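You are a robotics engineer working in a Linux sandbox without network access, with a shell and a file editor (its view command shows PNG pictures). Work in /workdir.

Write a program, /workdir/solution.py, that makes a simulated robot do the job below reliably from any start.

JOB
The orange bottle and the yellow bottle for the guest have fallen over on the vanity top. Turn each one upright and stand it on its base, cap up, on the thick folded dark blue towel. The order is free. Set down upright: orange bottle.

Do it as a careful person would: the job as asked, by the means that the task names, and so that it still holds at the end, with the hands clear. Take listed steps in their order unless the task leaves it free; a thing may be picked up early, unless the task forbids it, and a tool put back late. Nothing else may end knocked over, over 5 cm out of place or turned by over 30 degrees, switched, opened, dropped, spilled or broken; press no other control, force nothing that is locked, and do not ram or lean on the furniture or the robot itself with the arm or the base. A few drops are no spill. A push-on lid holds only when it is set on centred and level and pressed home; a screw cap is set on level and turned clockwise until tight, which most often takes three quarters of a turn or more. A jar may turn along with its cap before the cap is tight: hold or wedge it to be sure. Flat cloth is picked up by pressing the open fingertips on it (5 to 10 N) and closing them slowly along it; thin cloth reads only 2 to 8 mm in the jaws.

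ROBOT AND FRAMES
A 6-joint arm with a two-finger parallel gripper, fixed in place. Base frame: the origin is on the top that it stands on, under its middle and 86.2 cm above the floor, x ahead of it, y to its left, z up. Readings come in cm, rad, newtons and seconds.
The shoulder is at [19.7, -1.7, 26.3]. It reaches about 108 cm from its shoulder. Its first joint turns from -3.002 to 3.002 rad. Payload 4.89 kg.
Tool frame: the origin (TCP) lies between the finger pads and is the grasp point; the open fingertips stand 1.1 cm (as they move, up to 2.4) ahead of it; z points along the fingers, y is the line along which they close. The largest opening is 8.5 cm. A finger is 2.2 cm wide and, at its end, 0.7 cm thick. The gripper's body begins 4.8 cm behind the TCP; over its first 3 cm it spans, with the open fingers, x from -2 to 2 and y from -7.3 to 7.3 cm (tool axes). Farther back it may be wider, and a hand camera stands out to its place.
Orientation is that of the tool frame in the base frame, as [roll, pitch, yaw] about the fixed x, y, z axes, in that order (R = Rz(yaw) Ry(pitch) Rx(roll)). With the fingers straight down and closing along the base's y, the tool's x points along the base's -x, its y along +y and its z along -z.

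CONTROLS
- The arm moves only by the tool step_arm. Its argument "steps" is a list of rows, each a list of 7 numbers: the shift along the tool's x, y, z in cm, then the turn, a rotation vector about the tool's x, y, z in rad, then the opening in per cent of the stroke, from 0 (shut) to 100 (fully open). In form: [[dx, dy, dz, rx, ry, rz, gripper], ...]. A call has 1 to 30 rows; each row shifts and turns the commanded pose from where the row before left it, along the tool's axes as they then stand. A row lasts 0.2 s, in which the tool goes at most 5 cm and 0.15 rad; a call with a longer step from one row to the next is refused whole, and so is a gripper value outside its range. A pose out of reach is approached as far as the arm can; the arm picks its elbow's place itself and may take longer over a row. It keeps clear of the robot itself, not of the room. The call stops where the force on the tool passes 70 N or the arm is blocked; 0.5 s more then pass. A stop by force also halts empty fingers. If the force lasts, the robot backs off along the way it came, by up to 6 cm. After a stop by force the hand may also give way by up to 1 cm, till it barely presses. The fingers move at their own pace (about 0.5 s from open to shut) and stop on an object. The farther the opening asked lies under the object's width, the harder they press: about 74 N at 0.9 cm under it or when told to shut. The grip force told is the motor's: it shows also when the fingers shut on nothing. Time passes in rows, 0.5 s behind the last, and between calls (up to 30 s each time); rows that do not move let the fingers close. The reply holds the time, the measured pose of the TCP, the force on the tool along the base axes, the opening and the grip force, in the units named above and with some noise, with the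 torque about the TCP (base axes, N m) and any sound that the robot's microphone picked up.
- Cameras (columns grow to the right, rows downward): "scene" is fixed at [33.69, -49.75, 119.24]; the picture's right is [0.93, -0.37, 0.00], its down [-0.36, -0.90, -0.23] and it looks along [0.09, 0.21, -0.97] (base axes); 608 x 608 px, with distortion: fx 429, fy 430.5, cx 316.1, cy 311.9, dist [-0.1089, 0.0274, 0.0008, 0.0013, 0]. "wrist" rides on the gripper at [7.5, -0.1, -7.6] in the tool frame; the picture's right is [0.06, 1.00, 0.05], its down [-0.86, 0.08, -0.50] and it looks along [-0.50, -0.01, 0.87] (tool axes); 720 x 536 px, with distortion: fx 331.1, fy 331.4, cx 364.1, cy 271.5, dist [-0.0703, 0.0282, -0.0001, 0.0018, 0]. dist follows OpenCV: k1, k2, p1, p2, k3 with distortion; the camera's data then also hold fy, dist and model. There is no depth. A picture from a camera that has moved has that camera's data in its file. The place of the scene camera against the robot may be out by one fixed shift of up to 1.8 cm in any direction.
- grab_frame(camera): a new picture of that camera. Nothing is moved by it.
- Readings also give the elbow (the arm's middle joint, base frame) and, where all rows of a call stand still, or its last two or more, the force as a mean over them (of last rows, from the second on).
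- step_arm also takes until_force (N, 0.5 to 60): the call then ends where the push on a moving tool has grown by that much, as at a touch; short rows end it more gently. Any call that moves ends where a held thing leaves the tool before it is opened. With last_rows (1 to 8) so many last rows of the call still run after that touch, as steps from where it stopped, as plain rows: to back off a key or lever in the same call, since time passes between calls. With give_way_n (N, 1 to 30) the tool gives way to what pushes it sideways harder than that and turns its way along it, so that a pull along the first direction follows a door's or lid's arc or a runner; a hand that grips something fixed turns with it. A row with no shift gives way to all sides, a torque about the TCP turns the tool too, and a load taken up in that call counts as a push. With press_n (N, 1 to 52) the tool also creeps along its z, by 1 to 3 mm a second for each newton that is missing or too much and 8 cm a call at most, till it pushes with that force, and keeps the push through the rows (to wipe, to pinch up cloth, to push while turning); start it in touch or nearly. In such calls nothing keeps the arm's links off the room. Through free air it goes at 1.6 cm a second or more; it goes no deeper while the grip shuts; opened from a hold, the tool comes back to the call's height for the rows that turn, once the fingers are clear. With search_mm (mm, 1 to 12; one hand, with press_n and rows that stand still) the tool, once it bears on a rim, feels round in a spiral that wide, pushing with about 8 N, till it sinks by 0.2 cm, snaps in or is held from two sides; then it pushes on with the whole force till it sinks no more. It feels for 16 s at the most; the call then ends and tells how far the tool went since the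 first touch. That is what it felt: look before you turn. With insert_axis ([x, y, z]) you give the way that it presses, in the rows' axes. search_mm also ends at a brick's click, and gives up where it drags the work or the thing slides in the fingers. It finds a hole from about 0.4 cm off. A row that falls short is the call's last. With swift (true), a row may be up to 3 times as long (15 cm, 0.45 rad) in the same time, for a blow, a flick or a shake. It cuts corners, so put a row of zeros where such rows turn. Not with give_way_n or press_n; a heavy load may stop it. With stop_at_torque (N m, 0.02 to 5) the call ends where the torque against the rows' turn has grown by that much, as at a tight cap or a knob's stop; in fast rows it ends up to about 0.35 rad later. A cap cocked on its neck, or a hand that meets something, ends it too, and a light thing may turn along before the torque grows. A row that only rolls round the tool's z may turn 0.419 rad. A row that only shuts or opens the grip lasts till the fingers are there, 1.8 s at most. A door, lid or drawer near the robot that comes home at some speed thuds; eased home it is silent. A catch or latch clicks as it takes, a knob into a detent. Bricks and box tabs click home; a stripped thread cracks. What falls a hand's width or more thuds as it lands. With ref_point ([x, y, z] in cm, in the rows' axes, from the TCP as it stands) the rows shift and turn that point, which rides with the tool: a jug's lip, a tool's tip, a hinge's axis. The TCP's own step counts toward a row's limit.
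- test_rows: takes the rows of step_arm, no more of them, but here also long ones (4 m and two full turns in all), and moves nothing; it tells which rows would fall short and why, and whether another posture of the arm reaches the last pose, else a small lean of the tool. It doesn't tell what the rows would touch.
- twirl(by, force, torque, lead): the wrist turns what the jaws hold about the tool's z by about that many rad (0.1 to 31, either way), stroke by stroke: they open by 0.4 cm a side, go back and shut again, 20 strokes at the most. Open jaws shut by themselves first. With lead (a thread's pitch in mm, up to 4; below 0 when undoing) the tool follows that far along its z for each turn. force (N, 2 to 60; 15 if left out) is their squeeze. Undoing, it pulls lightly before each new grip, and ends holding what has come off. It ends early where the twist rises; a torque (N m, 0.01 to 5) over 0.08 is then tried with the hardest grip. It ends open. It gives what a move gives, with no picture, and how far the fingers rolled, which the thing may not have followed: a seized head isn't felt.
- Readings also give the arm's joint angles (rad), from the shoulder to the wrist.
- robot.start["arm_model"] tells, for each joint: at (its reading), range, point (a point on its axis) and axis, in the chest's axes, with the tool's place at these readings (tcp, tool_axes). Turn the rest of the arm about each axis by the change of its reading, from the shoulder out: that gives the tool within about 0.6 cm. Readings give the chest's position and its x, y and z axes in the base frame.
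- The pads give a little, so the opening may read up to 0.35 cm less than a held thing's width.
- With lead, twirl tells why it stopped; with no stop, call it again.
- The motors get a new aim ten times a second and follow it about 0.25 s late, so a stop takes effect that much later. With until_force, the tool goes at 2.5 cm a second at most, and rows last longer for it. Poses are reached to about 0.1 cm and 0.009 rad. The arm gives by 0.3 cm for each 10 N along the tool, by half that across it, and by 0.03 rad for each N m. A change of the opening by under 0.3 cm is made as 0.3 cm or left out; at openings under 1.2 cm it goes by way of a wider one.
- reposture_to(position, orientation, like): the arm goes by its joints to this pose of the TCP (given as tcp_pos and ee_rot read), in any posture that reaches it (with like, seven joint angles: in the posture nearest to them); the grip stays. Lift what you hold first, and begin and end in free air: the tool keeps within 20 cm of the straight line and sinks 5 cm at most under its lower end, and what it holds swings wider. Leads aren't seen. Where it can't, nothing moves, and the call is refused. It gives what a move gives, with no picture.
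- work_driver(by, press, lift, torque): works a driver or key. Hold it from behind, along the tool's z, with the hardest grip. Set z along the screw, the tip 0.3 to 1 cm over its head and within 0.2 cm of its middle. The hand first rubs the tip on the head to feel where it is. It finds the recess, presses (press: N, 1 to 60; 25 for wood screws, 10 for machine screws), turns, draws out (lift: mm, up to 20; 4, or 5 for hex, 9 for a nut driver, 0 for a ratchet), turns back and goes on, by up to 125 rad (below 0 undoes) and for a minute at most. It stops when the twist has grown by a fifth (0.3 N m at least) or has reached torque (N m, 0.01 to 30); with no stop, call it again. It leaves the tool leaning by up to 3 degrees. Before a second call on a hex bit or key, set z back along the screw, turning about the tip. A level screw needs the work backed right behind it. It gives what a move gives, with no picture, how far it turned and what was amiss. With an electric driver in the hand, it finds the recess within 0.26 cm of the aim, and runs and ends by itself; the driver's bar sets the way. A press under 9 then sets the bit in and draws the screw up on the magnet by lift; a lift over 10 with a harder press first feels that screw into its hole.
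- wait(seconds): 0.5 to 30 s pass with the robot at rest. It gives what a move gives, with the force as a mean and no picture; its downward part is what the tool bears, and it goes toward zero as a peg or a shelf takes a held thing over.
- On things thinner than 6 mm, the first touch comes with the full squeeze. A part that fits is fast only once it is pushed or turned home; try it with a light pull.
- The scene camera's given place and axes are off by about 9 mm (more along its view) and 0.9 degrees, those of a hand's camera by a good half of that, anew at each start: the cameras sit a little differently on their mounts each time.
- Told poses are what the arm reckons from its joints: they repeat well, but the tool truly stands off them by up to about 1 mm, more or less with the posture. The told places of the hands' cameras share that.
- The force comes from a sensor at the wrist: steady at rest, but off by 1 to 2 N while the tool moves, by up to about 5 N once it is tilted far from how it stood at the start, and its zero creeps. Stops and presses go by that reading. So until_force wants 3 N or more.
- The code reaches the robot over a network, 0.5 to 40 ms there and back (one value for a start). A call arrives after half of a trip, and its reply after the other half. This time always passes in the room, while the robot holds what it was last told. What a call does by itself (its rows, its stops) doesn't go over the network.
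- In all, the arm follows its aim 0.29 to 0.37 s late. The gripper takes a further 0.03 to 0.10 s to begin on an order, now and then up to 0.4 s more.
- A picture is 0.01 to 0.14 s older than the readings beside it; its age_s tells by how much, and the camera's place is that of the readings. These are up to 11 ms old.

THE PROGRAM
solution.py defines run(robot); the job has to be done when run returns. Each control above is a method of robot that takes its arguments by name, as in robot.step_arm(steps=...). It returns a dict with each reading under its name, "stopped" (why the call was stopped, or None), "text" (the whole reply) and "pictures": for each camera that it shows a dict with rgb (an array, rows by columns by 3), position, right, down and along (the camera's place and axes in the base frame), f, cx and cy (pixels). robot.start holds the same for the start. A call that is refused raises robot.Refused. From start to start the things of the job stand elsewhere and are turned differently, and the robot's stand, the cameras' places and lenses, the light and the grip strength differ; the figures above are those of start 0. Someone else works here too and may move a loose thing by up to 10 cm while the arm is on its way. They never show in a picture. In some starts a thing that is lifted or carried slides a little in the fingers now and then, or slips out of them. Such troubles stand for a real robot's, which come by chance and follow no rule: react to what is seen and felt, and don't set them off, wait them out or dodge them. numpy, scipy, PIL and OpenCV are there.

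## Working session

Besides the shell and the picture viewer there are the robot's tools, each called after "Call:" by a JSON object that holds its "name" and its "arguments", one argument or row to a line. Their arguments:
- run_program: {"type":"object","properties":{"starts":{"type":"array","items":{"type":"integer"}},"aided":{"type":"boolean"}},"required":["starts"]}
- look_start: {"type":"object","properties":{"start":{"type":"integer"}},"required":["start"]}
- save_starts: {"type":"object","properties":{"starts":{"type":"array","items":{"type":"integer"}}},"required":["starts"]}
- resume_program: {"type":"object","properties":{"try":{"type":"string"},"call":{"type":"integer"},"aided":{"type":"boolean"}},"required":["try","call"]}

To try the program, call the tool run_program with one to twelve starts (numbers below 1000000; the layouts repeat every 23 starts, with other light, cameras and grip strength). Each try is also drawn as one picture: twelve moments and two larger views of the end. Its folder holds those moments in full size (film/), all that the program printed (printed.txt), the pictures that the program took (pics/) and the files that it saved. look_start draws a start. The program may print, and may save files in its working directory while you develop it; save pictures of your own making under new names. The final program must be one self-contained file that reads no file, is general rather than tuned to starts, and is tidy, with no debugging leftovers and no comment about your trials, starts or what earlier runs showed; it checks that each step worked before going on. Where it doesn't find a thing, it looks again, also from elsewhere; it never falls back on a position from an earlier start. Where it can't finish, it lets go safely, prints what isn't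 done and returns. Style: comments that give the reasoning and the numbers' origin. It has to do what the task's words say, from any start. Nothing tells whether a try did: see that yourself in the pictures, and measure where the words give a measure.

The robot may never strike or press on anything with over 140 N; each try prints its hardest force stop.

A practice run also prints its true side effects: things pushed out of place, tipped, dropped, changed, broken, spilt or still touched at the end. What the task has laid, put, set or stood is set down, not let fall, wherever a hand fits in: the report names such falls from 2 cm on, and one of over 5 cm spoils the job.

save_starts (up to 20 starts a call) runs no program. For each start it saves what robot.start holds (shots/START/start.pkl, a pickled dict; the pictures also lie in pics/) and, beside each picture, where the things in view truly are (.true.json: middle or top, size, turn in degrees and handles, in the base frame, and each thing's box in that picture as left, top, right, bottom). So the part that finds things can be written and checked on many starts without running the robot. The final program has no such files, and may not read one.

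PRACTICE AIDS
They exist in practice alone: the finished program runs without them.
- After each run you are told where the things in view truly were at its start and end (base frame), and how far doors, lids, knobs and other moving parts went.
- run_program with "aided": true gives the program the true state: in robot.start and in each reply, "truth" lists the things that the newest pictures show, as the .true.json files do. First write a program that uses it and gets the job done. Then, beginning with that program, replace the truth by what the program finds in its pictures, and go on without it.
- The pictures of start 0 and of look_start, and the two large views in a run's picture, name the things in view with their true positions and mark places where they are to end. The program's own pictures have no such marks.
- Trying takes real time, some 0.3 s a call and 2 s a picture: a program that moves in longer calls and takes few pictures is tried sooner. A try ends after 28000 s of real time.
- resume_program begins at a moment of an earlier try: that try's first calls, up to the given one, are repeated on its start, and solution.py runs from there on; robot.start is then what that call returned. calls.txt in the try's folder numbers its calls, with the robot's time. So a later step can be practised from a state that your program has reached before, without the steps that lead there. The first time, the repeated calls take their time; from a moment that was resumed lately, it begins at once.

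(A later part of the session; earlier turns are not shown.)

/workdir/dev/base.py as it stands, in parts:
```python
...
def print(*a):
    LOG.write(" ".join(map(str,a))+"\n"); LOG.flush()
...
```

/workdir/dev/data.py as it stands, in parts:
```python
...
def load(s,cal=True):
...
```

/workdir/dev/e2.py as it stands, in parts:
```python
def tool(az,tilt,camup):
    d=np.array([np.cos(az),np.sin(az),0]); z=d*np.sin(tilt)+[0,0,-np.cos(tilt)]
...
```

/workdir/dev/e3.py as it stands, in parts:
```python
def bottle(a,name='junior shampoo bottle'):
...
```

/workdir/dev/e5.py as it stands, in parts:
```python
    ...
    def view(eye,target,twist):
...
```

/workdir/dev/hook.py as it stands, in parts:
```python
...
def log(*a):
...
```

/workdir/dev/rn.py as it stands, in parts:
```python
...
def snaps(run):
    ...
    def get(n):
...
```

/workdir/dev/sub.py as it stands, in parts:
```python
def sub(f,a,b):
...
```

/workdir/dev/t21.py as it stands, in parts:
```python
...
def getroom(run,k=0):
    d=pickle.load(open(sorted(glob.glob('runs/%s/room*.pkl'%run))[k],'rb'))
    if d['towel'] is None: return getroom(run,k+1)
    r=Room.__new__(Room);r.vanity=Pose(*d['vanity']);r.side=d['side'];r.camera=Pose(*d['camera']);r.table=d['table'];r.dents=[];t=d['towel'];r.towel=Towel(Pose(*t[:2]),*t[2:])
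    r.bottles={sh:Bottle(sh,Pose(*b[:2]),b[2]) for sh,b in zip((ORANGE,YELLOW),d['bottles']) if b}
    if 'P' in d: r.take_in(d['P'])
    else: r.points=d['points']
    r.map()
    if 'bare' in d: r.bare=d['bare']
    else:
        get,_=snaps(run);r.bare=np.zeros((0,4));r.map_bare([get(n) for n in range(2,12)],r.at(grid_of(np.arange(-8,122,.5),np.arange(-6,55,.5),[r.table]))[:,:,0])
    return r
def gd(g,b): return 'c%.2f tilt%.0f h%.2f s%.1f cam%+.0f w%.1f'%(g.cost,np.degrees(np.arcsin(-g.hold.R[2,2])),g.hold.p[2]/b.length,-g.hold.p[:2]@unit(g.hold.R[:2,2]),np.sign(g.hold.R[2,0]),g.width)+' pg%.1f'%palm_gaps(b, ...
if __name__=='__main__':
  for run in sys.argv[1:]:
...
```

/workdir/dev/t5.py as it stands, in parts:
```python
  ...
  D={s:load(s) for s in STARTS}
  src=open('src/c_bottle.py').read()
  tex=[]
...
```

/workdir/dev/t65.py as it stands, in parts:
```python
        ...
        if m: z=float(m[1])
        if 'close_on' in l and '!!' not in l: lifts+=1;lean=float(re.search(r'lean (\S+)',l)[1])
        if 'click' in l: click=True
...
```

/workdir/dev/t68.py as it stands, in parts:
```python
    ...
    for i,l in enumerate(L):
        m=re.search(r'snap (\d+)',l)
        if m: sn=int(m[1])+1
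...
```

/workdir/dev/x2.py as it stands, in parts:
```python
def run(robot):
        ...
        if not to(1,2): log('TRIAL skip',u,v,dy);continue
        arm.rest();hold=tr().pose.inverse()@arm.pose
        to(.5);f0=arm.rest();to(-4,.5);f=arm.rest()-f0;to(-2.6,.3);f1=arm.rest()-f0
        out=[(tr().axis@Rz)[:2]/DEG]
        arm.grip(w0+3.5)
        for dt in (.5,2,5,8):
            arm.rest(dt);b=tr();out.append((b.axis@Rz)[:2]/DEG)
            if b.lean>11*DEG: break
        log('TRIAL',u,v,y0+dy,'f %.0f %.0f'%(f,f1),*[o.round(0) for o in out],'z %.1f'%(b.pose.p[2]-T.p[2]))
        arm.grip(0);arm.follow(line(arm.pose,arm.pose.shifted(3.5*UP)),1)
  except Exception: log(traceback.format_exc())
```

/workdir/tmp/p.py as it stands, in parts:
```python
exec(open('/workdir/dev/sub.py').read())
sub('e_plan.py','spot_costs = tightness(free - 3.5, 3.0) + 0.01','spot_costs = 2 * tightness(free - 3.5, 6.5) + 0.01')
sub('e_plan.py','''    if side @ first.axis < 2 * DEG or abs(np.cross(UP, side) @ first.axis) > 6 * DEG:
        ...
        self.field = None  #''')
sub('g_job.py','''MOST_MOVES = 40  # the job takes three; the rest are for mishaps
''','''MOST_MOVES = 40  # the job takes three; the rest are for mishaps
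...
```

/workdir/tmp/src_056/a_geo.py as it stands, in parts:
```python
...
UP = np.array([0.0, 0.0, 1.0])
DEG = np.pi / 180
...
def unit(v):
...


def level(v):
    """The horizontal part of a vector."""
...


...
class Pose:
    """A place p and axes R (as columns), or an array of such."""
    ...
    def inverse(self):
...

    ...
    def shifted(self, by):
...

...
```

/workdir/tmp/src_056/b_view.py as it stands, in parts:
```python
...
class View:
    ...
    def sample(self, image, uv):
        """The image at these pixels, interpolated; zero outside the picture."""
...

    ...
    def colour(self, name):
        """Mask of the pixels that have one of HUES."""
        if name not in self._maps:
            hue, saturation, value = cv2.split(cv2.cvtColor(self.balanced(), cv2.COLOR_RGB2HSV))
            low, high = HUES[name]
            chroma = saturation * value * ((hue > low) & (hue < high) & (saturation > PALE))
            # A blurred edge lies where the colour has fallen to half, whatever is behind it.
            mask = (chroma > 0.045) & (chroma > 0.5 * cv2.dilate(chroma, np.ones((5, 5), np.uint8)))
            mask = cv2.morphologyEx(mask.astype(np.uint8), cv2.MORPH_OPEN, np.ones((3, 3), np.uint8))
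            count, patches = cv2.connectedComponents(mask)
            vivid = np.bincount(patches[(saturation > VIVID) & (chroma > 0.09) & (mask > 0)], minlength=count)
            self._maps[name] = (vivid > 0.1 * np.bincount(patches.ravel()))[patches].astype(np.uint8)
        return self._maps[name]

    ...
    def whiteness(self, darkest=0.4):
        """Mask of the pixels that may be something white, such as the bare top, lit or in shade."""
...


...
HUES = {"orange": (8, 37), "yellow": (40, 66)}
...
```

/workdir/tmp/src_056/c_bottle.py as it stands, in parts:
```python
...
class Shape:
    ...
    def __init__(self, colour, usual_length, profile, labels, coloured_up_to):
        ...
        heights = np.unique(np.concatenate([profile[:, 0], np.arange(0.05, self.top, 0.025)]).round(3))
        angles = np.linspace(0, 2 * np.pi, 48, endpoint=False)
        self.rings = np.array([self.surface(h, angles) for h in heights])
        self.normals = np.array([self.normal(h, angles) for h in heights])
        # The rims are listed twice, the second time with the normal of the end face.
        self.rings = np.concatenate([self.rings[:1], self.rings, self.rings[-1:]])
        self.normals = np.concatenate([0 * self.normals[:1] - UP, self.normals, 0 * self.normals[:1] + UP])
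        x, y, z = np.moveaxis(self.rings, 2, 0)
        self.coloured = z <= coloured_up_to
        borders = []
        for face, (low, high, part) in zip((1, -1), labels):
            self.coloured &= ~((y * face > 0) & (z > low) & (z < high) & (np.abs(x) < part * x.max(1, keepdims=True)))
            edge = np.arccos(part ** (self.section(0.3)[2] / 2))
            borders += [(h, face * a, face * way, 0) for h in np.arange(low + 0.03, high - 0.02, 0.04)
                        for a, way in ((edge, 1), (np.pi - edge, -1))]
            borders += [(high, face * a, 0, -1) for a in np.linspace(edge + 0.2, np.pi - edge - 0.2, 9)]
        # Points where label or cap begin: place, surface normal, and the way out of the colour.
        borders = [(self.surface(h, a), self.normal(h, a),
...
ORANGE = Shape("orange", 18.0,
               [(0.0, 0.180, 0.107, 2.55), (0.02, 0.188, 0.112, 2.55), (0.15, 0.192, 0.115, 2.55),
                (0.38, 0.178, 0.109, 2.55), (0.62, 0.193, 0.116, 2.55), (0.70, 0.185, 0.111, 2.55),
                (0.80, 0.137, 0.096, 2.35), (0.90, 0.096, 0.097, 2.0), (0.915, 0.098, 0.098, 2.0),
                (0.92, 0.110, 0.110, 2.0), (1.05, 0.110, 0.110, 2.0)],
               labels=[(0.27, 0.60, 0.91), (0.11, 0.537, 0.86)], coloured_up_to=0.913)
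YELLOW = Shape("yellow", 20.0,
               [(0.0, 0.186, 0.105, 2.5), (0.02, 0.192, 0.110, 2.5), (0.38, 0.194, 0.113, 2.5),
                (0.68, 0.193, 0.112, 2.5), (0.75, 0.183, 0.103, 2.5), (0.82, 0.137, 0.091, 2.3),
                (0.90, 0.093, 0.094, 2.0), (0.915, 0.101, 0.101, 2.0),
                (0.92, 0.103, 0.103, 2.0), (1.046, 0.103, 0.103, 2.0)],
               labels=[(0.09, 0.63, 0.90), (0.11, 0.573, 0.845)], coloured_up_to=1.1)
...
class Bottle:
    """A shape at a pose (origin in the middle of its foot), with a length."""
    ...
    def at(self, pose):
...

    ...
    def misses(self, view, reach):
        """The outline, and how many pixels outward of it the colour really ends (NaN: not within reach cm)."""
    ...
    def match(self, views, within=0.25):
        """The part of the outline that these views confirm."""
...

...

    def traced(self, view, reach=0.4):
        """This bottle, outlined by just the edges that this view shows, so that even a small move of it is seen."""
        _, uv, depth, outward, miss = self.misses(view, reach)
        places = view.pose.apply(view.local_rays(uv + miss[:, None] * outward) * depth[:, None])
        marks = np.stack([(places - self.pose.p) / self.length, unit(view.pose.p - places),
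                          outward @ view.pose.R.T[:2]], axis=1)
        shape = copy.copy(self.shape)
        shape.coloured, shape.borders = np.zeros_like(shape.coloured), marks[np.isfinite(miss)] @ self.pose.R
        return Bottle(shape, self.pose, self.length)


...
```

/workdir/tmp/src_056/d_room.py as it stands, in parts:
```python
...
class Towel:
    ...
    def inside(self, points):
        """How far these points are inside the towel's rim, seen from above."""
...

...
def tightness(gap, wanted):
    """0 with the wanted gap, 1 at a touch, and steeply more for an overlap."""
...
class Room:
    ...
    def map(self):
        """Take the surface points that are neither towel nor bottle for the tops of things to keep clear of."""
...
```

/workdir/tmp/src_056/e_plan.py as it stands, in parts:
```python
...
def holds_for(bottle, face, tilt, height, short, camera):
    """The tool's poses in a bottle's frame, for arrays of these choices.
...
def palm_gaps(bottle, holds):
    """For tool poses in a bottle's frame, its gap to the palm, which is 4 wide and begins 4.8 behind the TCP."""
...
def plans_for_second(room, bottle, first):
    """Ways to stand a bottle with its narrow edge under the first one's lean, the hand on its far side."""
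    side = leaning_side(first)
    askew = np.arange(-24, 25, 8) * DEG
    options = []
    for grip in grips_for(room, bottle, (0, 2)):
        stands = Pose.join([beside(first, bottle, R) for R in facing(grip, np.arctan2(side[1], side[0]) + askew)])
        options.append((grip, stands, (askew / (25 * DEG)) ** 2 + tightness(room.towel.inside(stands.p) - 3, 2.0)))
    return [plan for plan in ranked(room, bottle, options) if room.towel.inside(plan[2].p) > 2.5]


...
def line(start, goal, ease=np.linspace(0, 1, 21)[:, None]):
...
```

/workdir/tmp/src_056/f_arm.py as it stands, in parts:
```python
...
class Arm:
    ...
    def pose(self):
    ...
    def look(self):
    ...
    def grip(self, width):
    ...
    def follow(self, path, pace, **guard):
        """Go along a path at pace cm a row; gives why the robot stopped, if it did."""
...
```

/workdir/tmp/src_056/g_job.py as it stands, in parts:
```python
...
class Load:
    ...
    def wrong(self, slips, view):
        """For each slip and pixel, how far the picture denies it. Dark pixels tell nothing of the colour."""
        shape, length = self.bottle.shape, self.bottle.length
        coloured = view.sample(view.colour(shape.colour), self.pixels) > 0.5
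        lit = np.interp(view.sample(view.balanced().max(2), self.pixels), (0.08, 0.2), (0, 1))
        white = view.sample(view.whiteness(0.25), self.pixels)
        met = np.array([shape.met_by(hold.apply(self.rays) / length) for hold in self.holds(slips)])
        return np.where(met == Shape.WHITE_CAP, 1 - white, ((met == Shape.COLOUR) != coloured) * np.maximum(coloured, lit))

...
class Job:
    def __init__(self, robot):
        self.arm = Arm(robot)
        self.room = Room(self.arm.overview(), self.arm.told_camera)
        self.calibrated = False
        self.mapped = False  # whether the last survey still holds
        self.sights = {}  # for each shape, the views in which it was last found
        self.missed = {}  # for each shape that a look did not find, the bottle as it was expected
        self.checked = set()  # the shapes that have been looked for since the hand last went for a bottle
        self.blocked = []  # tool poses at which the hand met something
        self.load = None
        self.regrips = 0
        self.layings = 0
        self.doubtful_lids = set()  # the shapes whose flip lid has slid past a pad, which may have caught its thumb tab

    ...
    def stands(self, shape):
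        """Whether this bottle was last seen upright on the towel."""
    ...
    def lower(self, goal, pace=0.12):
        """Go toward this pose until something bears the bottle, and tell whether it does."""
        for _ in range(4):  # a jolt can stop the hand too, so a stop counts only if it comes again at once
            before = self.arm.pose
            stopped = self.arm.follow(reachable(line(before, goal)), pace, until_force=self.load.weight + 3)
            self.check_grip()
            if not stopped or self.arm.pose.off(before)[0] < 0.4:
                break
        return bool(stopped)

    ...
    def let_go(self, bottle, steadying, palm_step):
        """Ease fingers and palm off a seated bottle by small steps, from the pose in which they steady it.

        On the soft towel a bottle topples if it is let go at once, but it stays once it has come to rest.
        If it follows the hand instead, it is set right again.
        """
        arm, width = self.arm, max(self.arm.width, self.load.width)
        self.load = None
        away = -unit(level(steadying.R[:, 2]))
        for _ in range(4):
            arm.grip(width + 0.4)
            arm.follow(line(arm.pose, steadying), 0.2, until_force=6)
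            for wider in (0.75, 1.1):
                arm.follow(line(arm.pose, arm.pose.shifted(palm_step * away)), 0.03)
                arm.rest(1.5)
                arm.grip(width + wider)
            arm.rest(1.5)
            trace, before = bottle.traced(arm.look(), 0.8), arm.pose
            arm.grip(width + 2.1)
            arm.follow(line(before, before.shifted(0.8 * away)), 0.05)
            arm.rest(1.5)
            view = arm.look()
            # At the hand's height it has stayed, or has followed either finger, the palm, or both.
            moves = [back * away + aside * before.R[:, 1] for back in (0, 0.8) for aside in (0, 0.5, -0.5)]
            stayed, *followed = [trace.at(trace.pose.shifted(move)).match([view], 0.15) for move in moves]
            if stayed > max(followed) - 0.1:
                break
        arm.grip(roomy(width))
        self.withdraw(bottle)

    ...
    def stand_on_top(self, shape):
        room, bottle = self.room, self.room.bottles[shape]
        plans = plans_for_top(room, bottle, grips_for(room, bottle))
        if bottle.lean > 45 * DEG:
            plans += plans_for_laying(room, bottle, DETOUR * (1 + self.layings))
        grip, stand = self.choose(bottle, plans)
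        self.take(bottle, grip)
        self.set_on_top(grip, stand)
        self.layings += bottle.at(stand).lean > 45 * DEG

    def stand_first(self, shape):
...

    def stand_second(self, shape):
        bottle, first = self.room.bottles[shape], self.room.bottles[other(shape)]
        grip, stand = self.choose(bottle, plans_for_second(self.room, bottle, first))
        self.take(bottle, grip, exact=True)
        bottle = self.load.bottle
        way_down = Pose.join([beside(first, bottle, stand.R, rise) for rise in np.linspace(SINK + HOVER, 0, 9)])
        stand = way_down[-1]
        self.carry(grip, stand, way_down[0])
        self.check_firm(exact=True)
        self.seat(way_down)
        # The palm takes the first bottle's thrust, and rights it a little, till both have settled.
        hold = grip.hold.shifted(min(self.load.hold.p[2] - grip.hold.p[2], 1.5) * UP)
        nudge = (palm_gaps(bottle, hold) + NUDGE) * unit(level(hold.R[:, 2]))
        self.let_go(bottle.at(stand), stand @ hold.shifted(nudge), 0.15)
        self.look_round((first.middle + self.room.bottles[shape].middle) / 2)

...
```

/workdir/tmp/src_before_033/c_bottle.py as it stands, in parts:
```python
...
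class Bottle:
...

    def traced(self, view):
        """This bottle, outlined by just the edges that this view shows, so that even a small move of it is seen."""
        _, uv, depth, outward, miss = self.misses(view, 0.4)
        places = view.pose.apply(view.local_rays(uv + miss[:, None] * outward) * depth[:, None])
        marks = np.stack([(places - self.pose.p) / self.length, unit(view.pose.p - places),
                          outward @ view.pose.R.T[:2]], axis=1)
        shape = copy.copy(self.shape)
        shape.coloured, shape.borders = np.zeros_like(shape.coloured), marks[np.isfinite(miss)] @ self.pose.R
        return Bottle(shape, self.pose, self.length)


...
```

```bash
cd /workdir && cat > dev/t72.py <<'E'
# follow check at second placements
exec(open('/workdir/dev/t21.py').read().split("if __name__")[0])
import re,os
def cap(b):
    sh=copy.copy(b.shape);sh.colour='white';sh.coloured=sh.rings[...,2]>.917;sh.borders=sh.borders[:0];return Bottle(sh,b.pose,b.length)
def cases():
  for f in sorted(glob.glob('runs/0[456]*/log.txt')):
    run=f.split('/')[1]
    if run[:3] not in ('041','042','047','051','055','056') and run[:3]<'057': continue
    pairs=[];rooms=-1;last=None;L=open(f).read().split('\n')
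    for i,l in enumerate(L):
        if re.search(r'\d (look_round|survey) ',l): rooms+=1
        m=re.search(r'choose.*tilt(\S+) h(\S+) s(\S+) cam(\S+)',l)
        if m: ch=list(map(float,m.groups()));pairs=[];rk=rooms;sn=[]
        m=re.search(r'check_hold.* h(\d\S+) ',l)
        if m: h=float(m[1]);sn=[]
        m=re.search(r'snap (\d+)',l)
        if m and "'seconds': 1.5" in L[i-1]: sn.append(int(m[1]))
        if 'stand_second' in l and 'DONE' in l:
            le=[re.search(r'lean (\S+)',x) for x in L[i-2:i]]
            yield run,ch,h,rk,sn,[float(x[1]) if x else 99 for x in le]
if __name__=='__main__':
  for run,ch,h,rk,sn,le in cases():
    if len(sys.argv)>1 and run<sys.argv[1]: continue
    get,_=snaps(run);d=pickle.load(open(sorted(glob.glob('runs/%s/room*.pkl'%run))[rk],'rb'))
    O,Y=[Bottle(sh,Pose(*b[:2]),b[2]) for sh,b in zip((ORANGE,YELLOW),d['bottles'])]
    if np.linalg.norm(O.middle-d['towel'][0])<np.linalg.norm(Y.middle-d['towel'][0]): O,Y=Y,O
    hold=holds_for(O,*np.array([[0],[ch[0]*DEG],[min(h,ch[1]+1.5/O.length)],[ch[2]],[ch[3]]]))[0]
    hold=hold.shifted(palm_gaps(O,hold)*unit(level(hold.R[:,2])));s=''
    for a,b in zip(sn[::2],sn[1::2]):
        A,B=get(a),get(b);away=-unit(level(A.tool.R[:,2]));b2=O.at(A.tool@hold.inverse())
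        for v in (A,B): v._maps['white']=v.whiteness(.25)
        for x in (b2,Y)+((cap(b2),) if O.shape is ORANGE else ()):
            t=x.traced(A,.8);moves=[bk*away+sd*A.tool.R[:,1] for bk in (0,.8) for sd in (0,.5,-.5)]
            st,*fo=[t.at(t.pose.shifted(m)).match([B],.15) for m in moves]
            s+='%d:%.0f/%.0f%s '%(len(t.shape.borders),st*10,max(fo)*10,'*' if st<=max(fo)-.1 else '')
        s+='| '
    print(run[1:].replace('_start','/'),O.shape.colour[0],'t%.0f%s'%(ch[0],'+-'[ch[3]<0]),s,'%.0f %.0f'%tuple(le))
E
python dev/t72.py
```

```text
41/23 o t5+ 25:6/3 48:9/6 35:7/4 |  2 1
41/24 o t10+ 28:8/3 58:8/5 44:7/4 |  4 2
41/25 o t5+ 28:8/3 32:9/7 37:8/5 |  3 3
41/27 o t20+ 16:4/2 41:8/5 44:6/3 |  2 3
41/28 o t10+ 23:6/1 45:8/7 42:8/4 |  3 2
41/29 o t10+ 27:7/2 50:9/5 29:7/4 |  4 3
41/30 o t10+ 21:5/2 57:9/5 31:7/2 |  3 4
41/32 o t10+ 28:8/2 37:7/4 32:7/6 |  3 2
41/32 o t10+ 23:7/2 48:8/4 31:5/6* |  1 1
41/35 o t10+ 31:8/3 58:9/5 39:7/3 |  3 1
41/35 o t5+ 29:8/2 54:9/5 33:7/4 |  2 2
41/36 o t10+ 27:7/3 48:9/5 27:6/4 |  3 3
42/31 o t20+ 15:5/2 41:7/2 29:4/3 |  4 2
42/37 o t10+ 26:8/2 73:9/6 46:6/5 |  4 2
42/38 o t10+ 22:8/2 72:9/6 34:7/4 |  1 1
42/39 o t10+ 29:7/2 27:8/3 22:6/3 |  5 2
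42/40 o t20+ 13:7/3 55:8/5 35:8/2 |  3 1
42/41 o t10+ 25:7/2 28:8/7 37:6/4 |  4 3
42/45 o t10+ 26:6/4 0:0/0 23:4/6* |  99 2
42/45 o t5+ 28:7/4 14:7/3 43:5/3 |  2 4
42/55 o t10+ 25:8/3 30:7/5 34:7/4 |  4 3
42/58 o t10+ 28:7/2 21:7/1 33:7/4 |  2 2
47/39 o t5+ 8:1/5* 0:0/0 40:4/8* | 9:1/5* 0:0/0 40:4/7* | 8:1/5* 0:0/0 35:4/8* | 8:1/5* 0:0/0 35:5/8* |  98 90
47/42 o t10+ 21:7/3 66:9/6 35:6/4 |  4 2
47/43 o t10+ 18:4/3 44:8/6 42:7/3 |  1 2
47/47 o t10+ 37:8/3 31:8/2 44:8/2 |  4 3
47/48 o t5+ 23:7/2 11:7/1 37:8/4 |  3 4
47/49 o t5+ 34:8/3 50:9/6 36:7/6 |  5 3
47/50 o t20+ 11:2/2 64:9/5 36:8/1 |  3 3
47/51 o t20+ 19:6/2 61:8/6 28:5/2 |  4 2
47/52 o t10+ 36:8/2 51:8/4 36:7/5 |  3 1
51/2016 o t30+ 0:0/0 0:0/0 34:3/2 |  89 1
51/2016 y t20+ 56:9/1 0:0/0 |  4 5
51/2024 o t30+ 0:0/0 0:0/0 11:2/3 |  99 5
51/2035 o t20+ 10:5/1 48:9/4 30:7/3 |  2 2
51/2038 o t10+ 22:8/3 73:9/6 48:7/3 |  1 1
51/2338 o t30+ 0:0/0 33:8/3 12:6/1 |  3 5
51/2343 o t30+ 0:0/0 58:8/2 15:4/2 |  2 4
51/46 o t40+ 0:0/0 12:4/1 24:7/2 |  10 2
55/1032 o t40- 74:9/5 34:8/4 0:0/0 |  4 2
55/2361 o t20+ 0:0/0 22:8/2 37:7/3 |  7 2
55/3000 o t0+ 35:8/3 12:7/6 20:8/4 |  3 2
55/3001 o t0+ 37:9/3 47:9/6 38:8/5 |  4 2
55/3003 o t10+ 30:7/3 23:8/3 29:7/4 |  3 2
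55/3004 o t10+ 33:8/2 30:8/1 40:5/4 |  4 2
55/3005 o t30+ 0:0/0 57:9/4 30:6/3 |  5 3
55/3006 o t5+ 35:8/2 11:7/2 34:7/6 |  3 2
55/3007 o t20+ 17:6/2 67:9/7 32:7/2 |  3 1
55/3008 o t10+ 13:3/2 0:0/0 27:4/3 |  89 4
55/3008 o t10+ 37:7/2 23:6/2 41:6/5 |  3 3
56/1032 o t30+ 0:0/0 43:8/3 15:4/2 |  5 6
56/2300 o t40+ 0:0/0 64:8/3 21:1/7* |  99 99
56/3009 o t10+ 19:8/3 26:7/2 33:6/5 |  4 2
56/3010 o t10+ 22:8/2 74:9/7 47:7/3 |  2 1
56/3011 o t0+ 31:9/2 16:8/5 31:7/5 |  3 4
56/3012 o t10+ 26:7/3 65:8/5 40:5/4 |  6 3
56/3013 o t5+ 35:7/2 52:9/5 44:7/3 |  1 4
56/3014 o t40+ 0:0/0 50:9/1 19:5/2 |  3 3
56/3015 o t5+ 29:8/4 52:9/6 31:6/7 |  4 2
56/3016 o t10+ 32:8/2 48:9/5 34:6/4 |  4 2
```

```bash
cd /workdir && cat > /tmp/d.py <<'E'
import re,glob
for f in sorted(glob.glob('runs/0[456]*/log.txt')):
    run=f.split('/')[1]
    if run[:3] not in ('041','042','047','051','055','056'): continue
    L=open(f).read().split('\n');z=0;out=None
    for l in L:
        m=re.search(r'check_hold.*slip\(([^)]*)\) tilt(\S+)',l)
        if m: sl=m[1];ti=m[2];out=None
        m=re.search(r'#\d+ (?:step_arm|wait).*?\[\S+, \S+, (\S+)\]',l)
        if m:
            if "'until_force': 6}" in l and out is None: out=float(m[1])-z
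            z=float(m[1])
        if 'stand_second' in l and 'DONE' in l: print('%s:%s:%.1f'%(ti.split('.')[0],sl.split(',')[0],out),end='  ')
E
python /tmp/d.py
```

```text
4:0.1:0.7  9:0.0:0.2  4:0.0:-0.1  20:0.0:0.5  10:0.0:0.4  9:0.0:0.1  9:0.0:0.2  9:0.0:0.5  10:0.0:0.7  9:0.0:0.4  4:0.0:0.7  10:0.0:0.4  19:0.0:0.6  10:0.7:-0.5  9:0.0:0.4  10:0.0:0.6  19:0.0:0.2  10:0.0:-0.0  10:0.0:0.3  5:0.0:-0.0  9:0.0:0.2  10:0.0:0.6  5:0.2:0.4  10:0.0:0.3  9:0.0:0.6  9:0.0:0.2  4:2.6:-2.0  5:0.0:0.3  19:0.1:0.9  20:0.5:0.8  9:0.0:-0.2  30:0.2:0.7  19:-0.1:0.0  30:0.0:-2.7  19:0.0:0.2  11:0.0:0.2  28:0.0:0.6  29:0.0:0.1  39:0.0:0.2  39:0.0:0.3  20:0.6:1.3  0:0.0:0.2  0:0.0:-0.2  10:0.0:0.2  9:0.0:0.8  30:0.0:0.2  4:0.0:0.3  18:0.0:0.5  10:0.8:1.8  10:0.0:0.2  29:0.0:0.3  39:1.0:1.2  12:0.0:0.1  9:0.0:0.0  -0:-0.2:1.1  9:0.2:0.9  4:0.0:0.3  40:5.6:2.2  4:0.0:0.5  10:0.0:0.5  
```

```bash
cd /workdir && python - <<'E'
exec(open('/workdir/dev/sub.py').read())
sub('c_bottle.py','''    def traced(self, view, reach=0.4):''','''    def white_cap(self):
        """This bottle, outlined by its white cap (if it has one) instead of its colour."""
        shape = copy.copy(self.shape)
        shape.colour, shape.coloured, shape.borders = "white", shape.in_white_cap, shape.borders[:0]
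        return Bottle(shape, self.pose, self.length)

    def traced(self, view, reach=0.4):''')
sub('c_bottle.py','''        self.coloured = z <= coloured_up_to
''','''        self.in_white_cap = z > coloured_up_to
        self.coloured = ~self.in_white_cap
''')
sub('b_view.py','''        """Mask of the pixels that have one of HUES."""
        if name not in self._maps:
''','''        """Mask of the pixels that are white, or have one of HUES."""
        if name == "white" and name not in self._maps:
            self._maps[name] = self.whiteness(0.25)  # a cap lies in the hand's deep shade
        if name not in self._maps:
''')
sub('g_job.py',"view.sample(view.whiteness(0.25), self.pixels)",'view.sample(view.colour("white"), self.pixels)')
sub('g_job.py','''        for _ in range(4):
            arm.grip(width + 0.4)
            arm.follow(line(arm.pose, steadying), 0.2, until_force=6)''','''        for attempt in range(4):
            arm.grip(width + 0.4)
            arm.follow(line(arm.pose, steadying.shifted(-attempt * palm_step * away)), 0.2, until_force=6)''')
sub('g_job.py','''            trace, before = bottle.traced(arm.look(), 0.8), arm.pose
''','''            view, before = arm.look(), arm.pose
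            traces = [part.traced(view, 0.8) for part in (bottle, bottle.white_cap())]
''')
sub('g_job.py','''            stayed, *followed = [trace.at(trace.pose.shifted(move)).match([view], 0.15) for move in moves]
''','''            stayed, *followed = [sum(trace.at(trace.pose.shifted(move)).match([view], 0.15) for trace in traces)
                                 for move in moves]
''')
sub('g_job.py','''        # The palm takes the first''','''        stand = stand.shifted(-0.3 * UP)  # under two bottles the towel gives a little more
        # The palm takes the first''')
sub('e_plan.py','''        options.append((grip, stands, (askew / (25 * DEG)) ** 2 + tightness(room.towel.inside(stands.p) - 3, 2.0)))
''','''        costs = (askew / (25 * DEG)) ** 2 + tightness(room.towel.inside(stands.p) - 3, 2.0)
        options.append((grip, stands, costs + 3 * grip.hold.R[2, 2] ** 2))  # a slanting palm steadies it less exactly
''')
E
grep -n "traced" src/*.py; dev/f.sh 056_start1032 758 796 230 | grep -v "#"; grep "choose" runs/056_start1032/log.txt | sed -n 9,14p;  grep "^ *79[0-4].*#" runs/056_start1032/log.txt | tail -1
```

```text
src/c_bottle.py:254:    def traced(self, view, reach=0.4):
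src/g_job.py:431:            traces = [part.traced(view, 0.8) for part in (bottle, bottle.white_cap())]
 761.5 look_round (11s) table -0.12 towel (76.3,0.1,5.4)(21.4,15.8) None 
 y(92,-7,2) lean 90.3 L 18.2 
 o(49,-3,8) lean 0.6 L 16.4
 761.5 stand_first (32s) DONE
 761.5 test None | every row is in reach
 761.5 test None | every row is in reach
 761.5 choose (4s) cost 1.14 tilt0.0 h0.420 s0.80 cam-1 w 7.05 uv [ -6.61 -24.02] yaw -66.36
 784.3 confirm y(92,-7,2) lean 90.5 L 18.3
 791.1 close_on tilt-0.2 h0.414 s0.76 cam-1 y(92,-7,2) lean 90.5 L 18.3
 794.4 check_hold (2s) in_hand slip(0.0,0.0,0.0) tilt-0.2 h0.414 s0.76 cam-1 y(92,-7,6) lean 90.4 L 18.3
 794.4 !! stand_on_top Trouble('as the bottle now sits in the fingers,the arm has no room to set it down')
 761.5 choose (4s) cost 1.14 tilt0.0 h0.420 s0.80 cam-1 w 7.05 uv [ -6.61 -24.02] yaw -66.36
 826.5 choose (2s) cost 1.12 tilt0.0 h0.420 s0.80 cam-1 w 7.08 uv [ -3.28 -27.53] yaw -46.36
 880.0 choose (2s) cost 1.09 tilt0.0 h0.420 s0.80 cam-1 w 7.08 uv [ -3.21 -27.58] yaw -46.36
 933.2 choose (2s) cost 1.19 tilt0.0 h0.420 s0.40 cam-1 w 7.09 uv [ -3.12 -25.85] yaw -46.36
 988.8 choose (2s) cost 1.14 tilt0.0 h0.420 s0.40 cam-1 w 7.08 uv [ -3.   -25.97] yaw -46.36
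1044.0 choose cost 3.60 tilt30.0 h0.420 s1.20 cam-1 w 7.07 uv [-7.58 40.52] yaw 83.64
 794.4     #401 wait 0 {'seconds': 0.5} [91.4, -5.1, 6.59] F [-0.81, -0.16, -5.28] w 7.07 43.80 q [-0.2   1.24  0.53  1.62  1.64  1.12]  
```

```bash
cd /workdir && python - <<'E'
exec(open('/workdir/dev/sub.py').read())
sub('g_job.py',"        self.layings += bottle.at(stand).lean > 45 * DEG\n","        self.layings = self.layings + 1 if bottle.at(stand).lean > 45 * DEG else 0\n")
sub('g_job.py',"        self.layings = 0\n","        self.layings = 0  # how often in a row a bottle has been laid elsewhere instead of stood up\n")
sub('c_bottle.py',"def traced(self, view, reach=0.4):","def traced(self, view):")
sub('c_bottle.py',"        _, uv, depth, outward, miss = self.misses(view, reach)\n","        _, uv, depth, outward, miss = self.misses(view, 0.8)\n")
sub('g_job.py',"part.traced(view, 0.8)","part.traced(view)")
sub('dev/t72.py',"x.traced(A,.8)","x.traced(A)")
E
cat > /tmp/c.py <<'E'
exec(open('/workdir/dev/t21.py').read().split("if __name__")[0])
r=getroom('056_start2300',0);get,_=snaps('056_start2300');v=get(53)
t=r.bottles[YELLOW].white_cap().traced(v);print(t.match([v],.15))
E
python /tmp/c.py; ./build.sh dev
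```

```text
0.0
```

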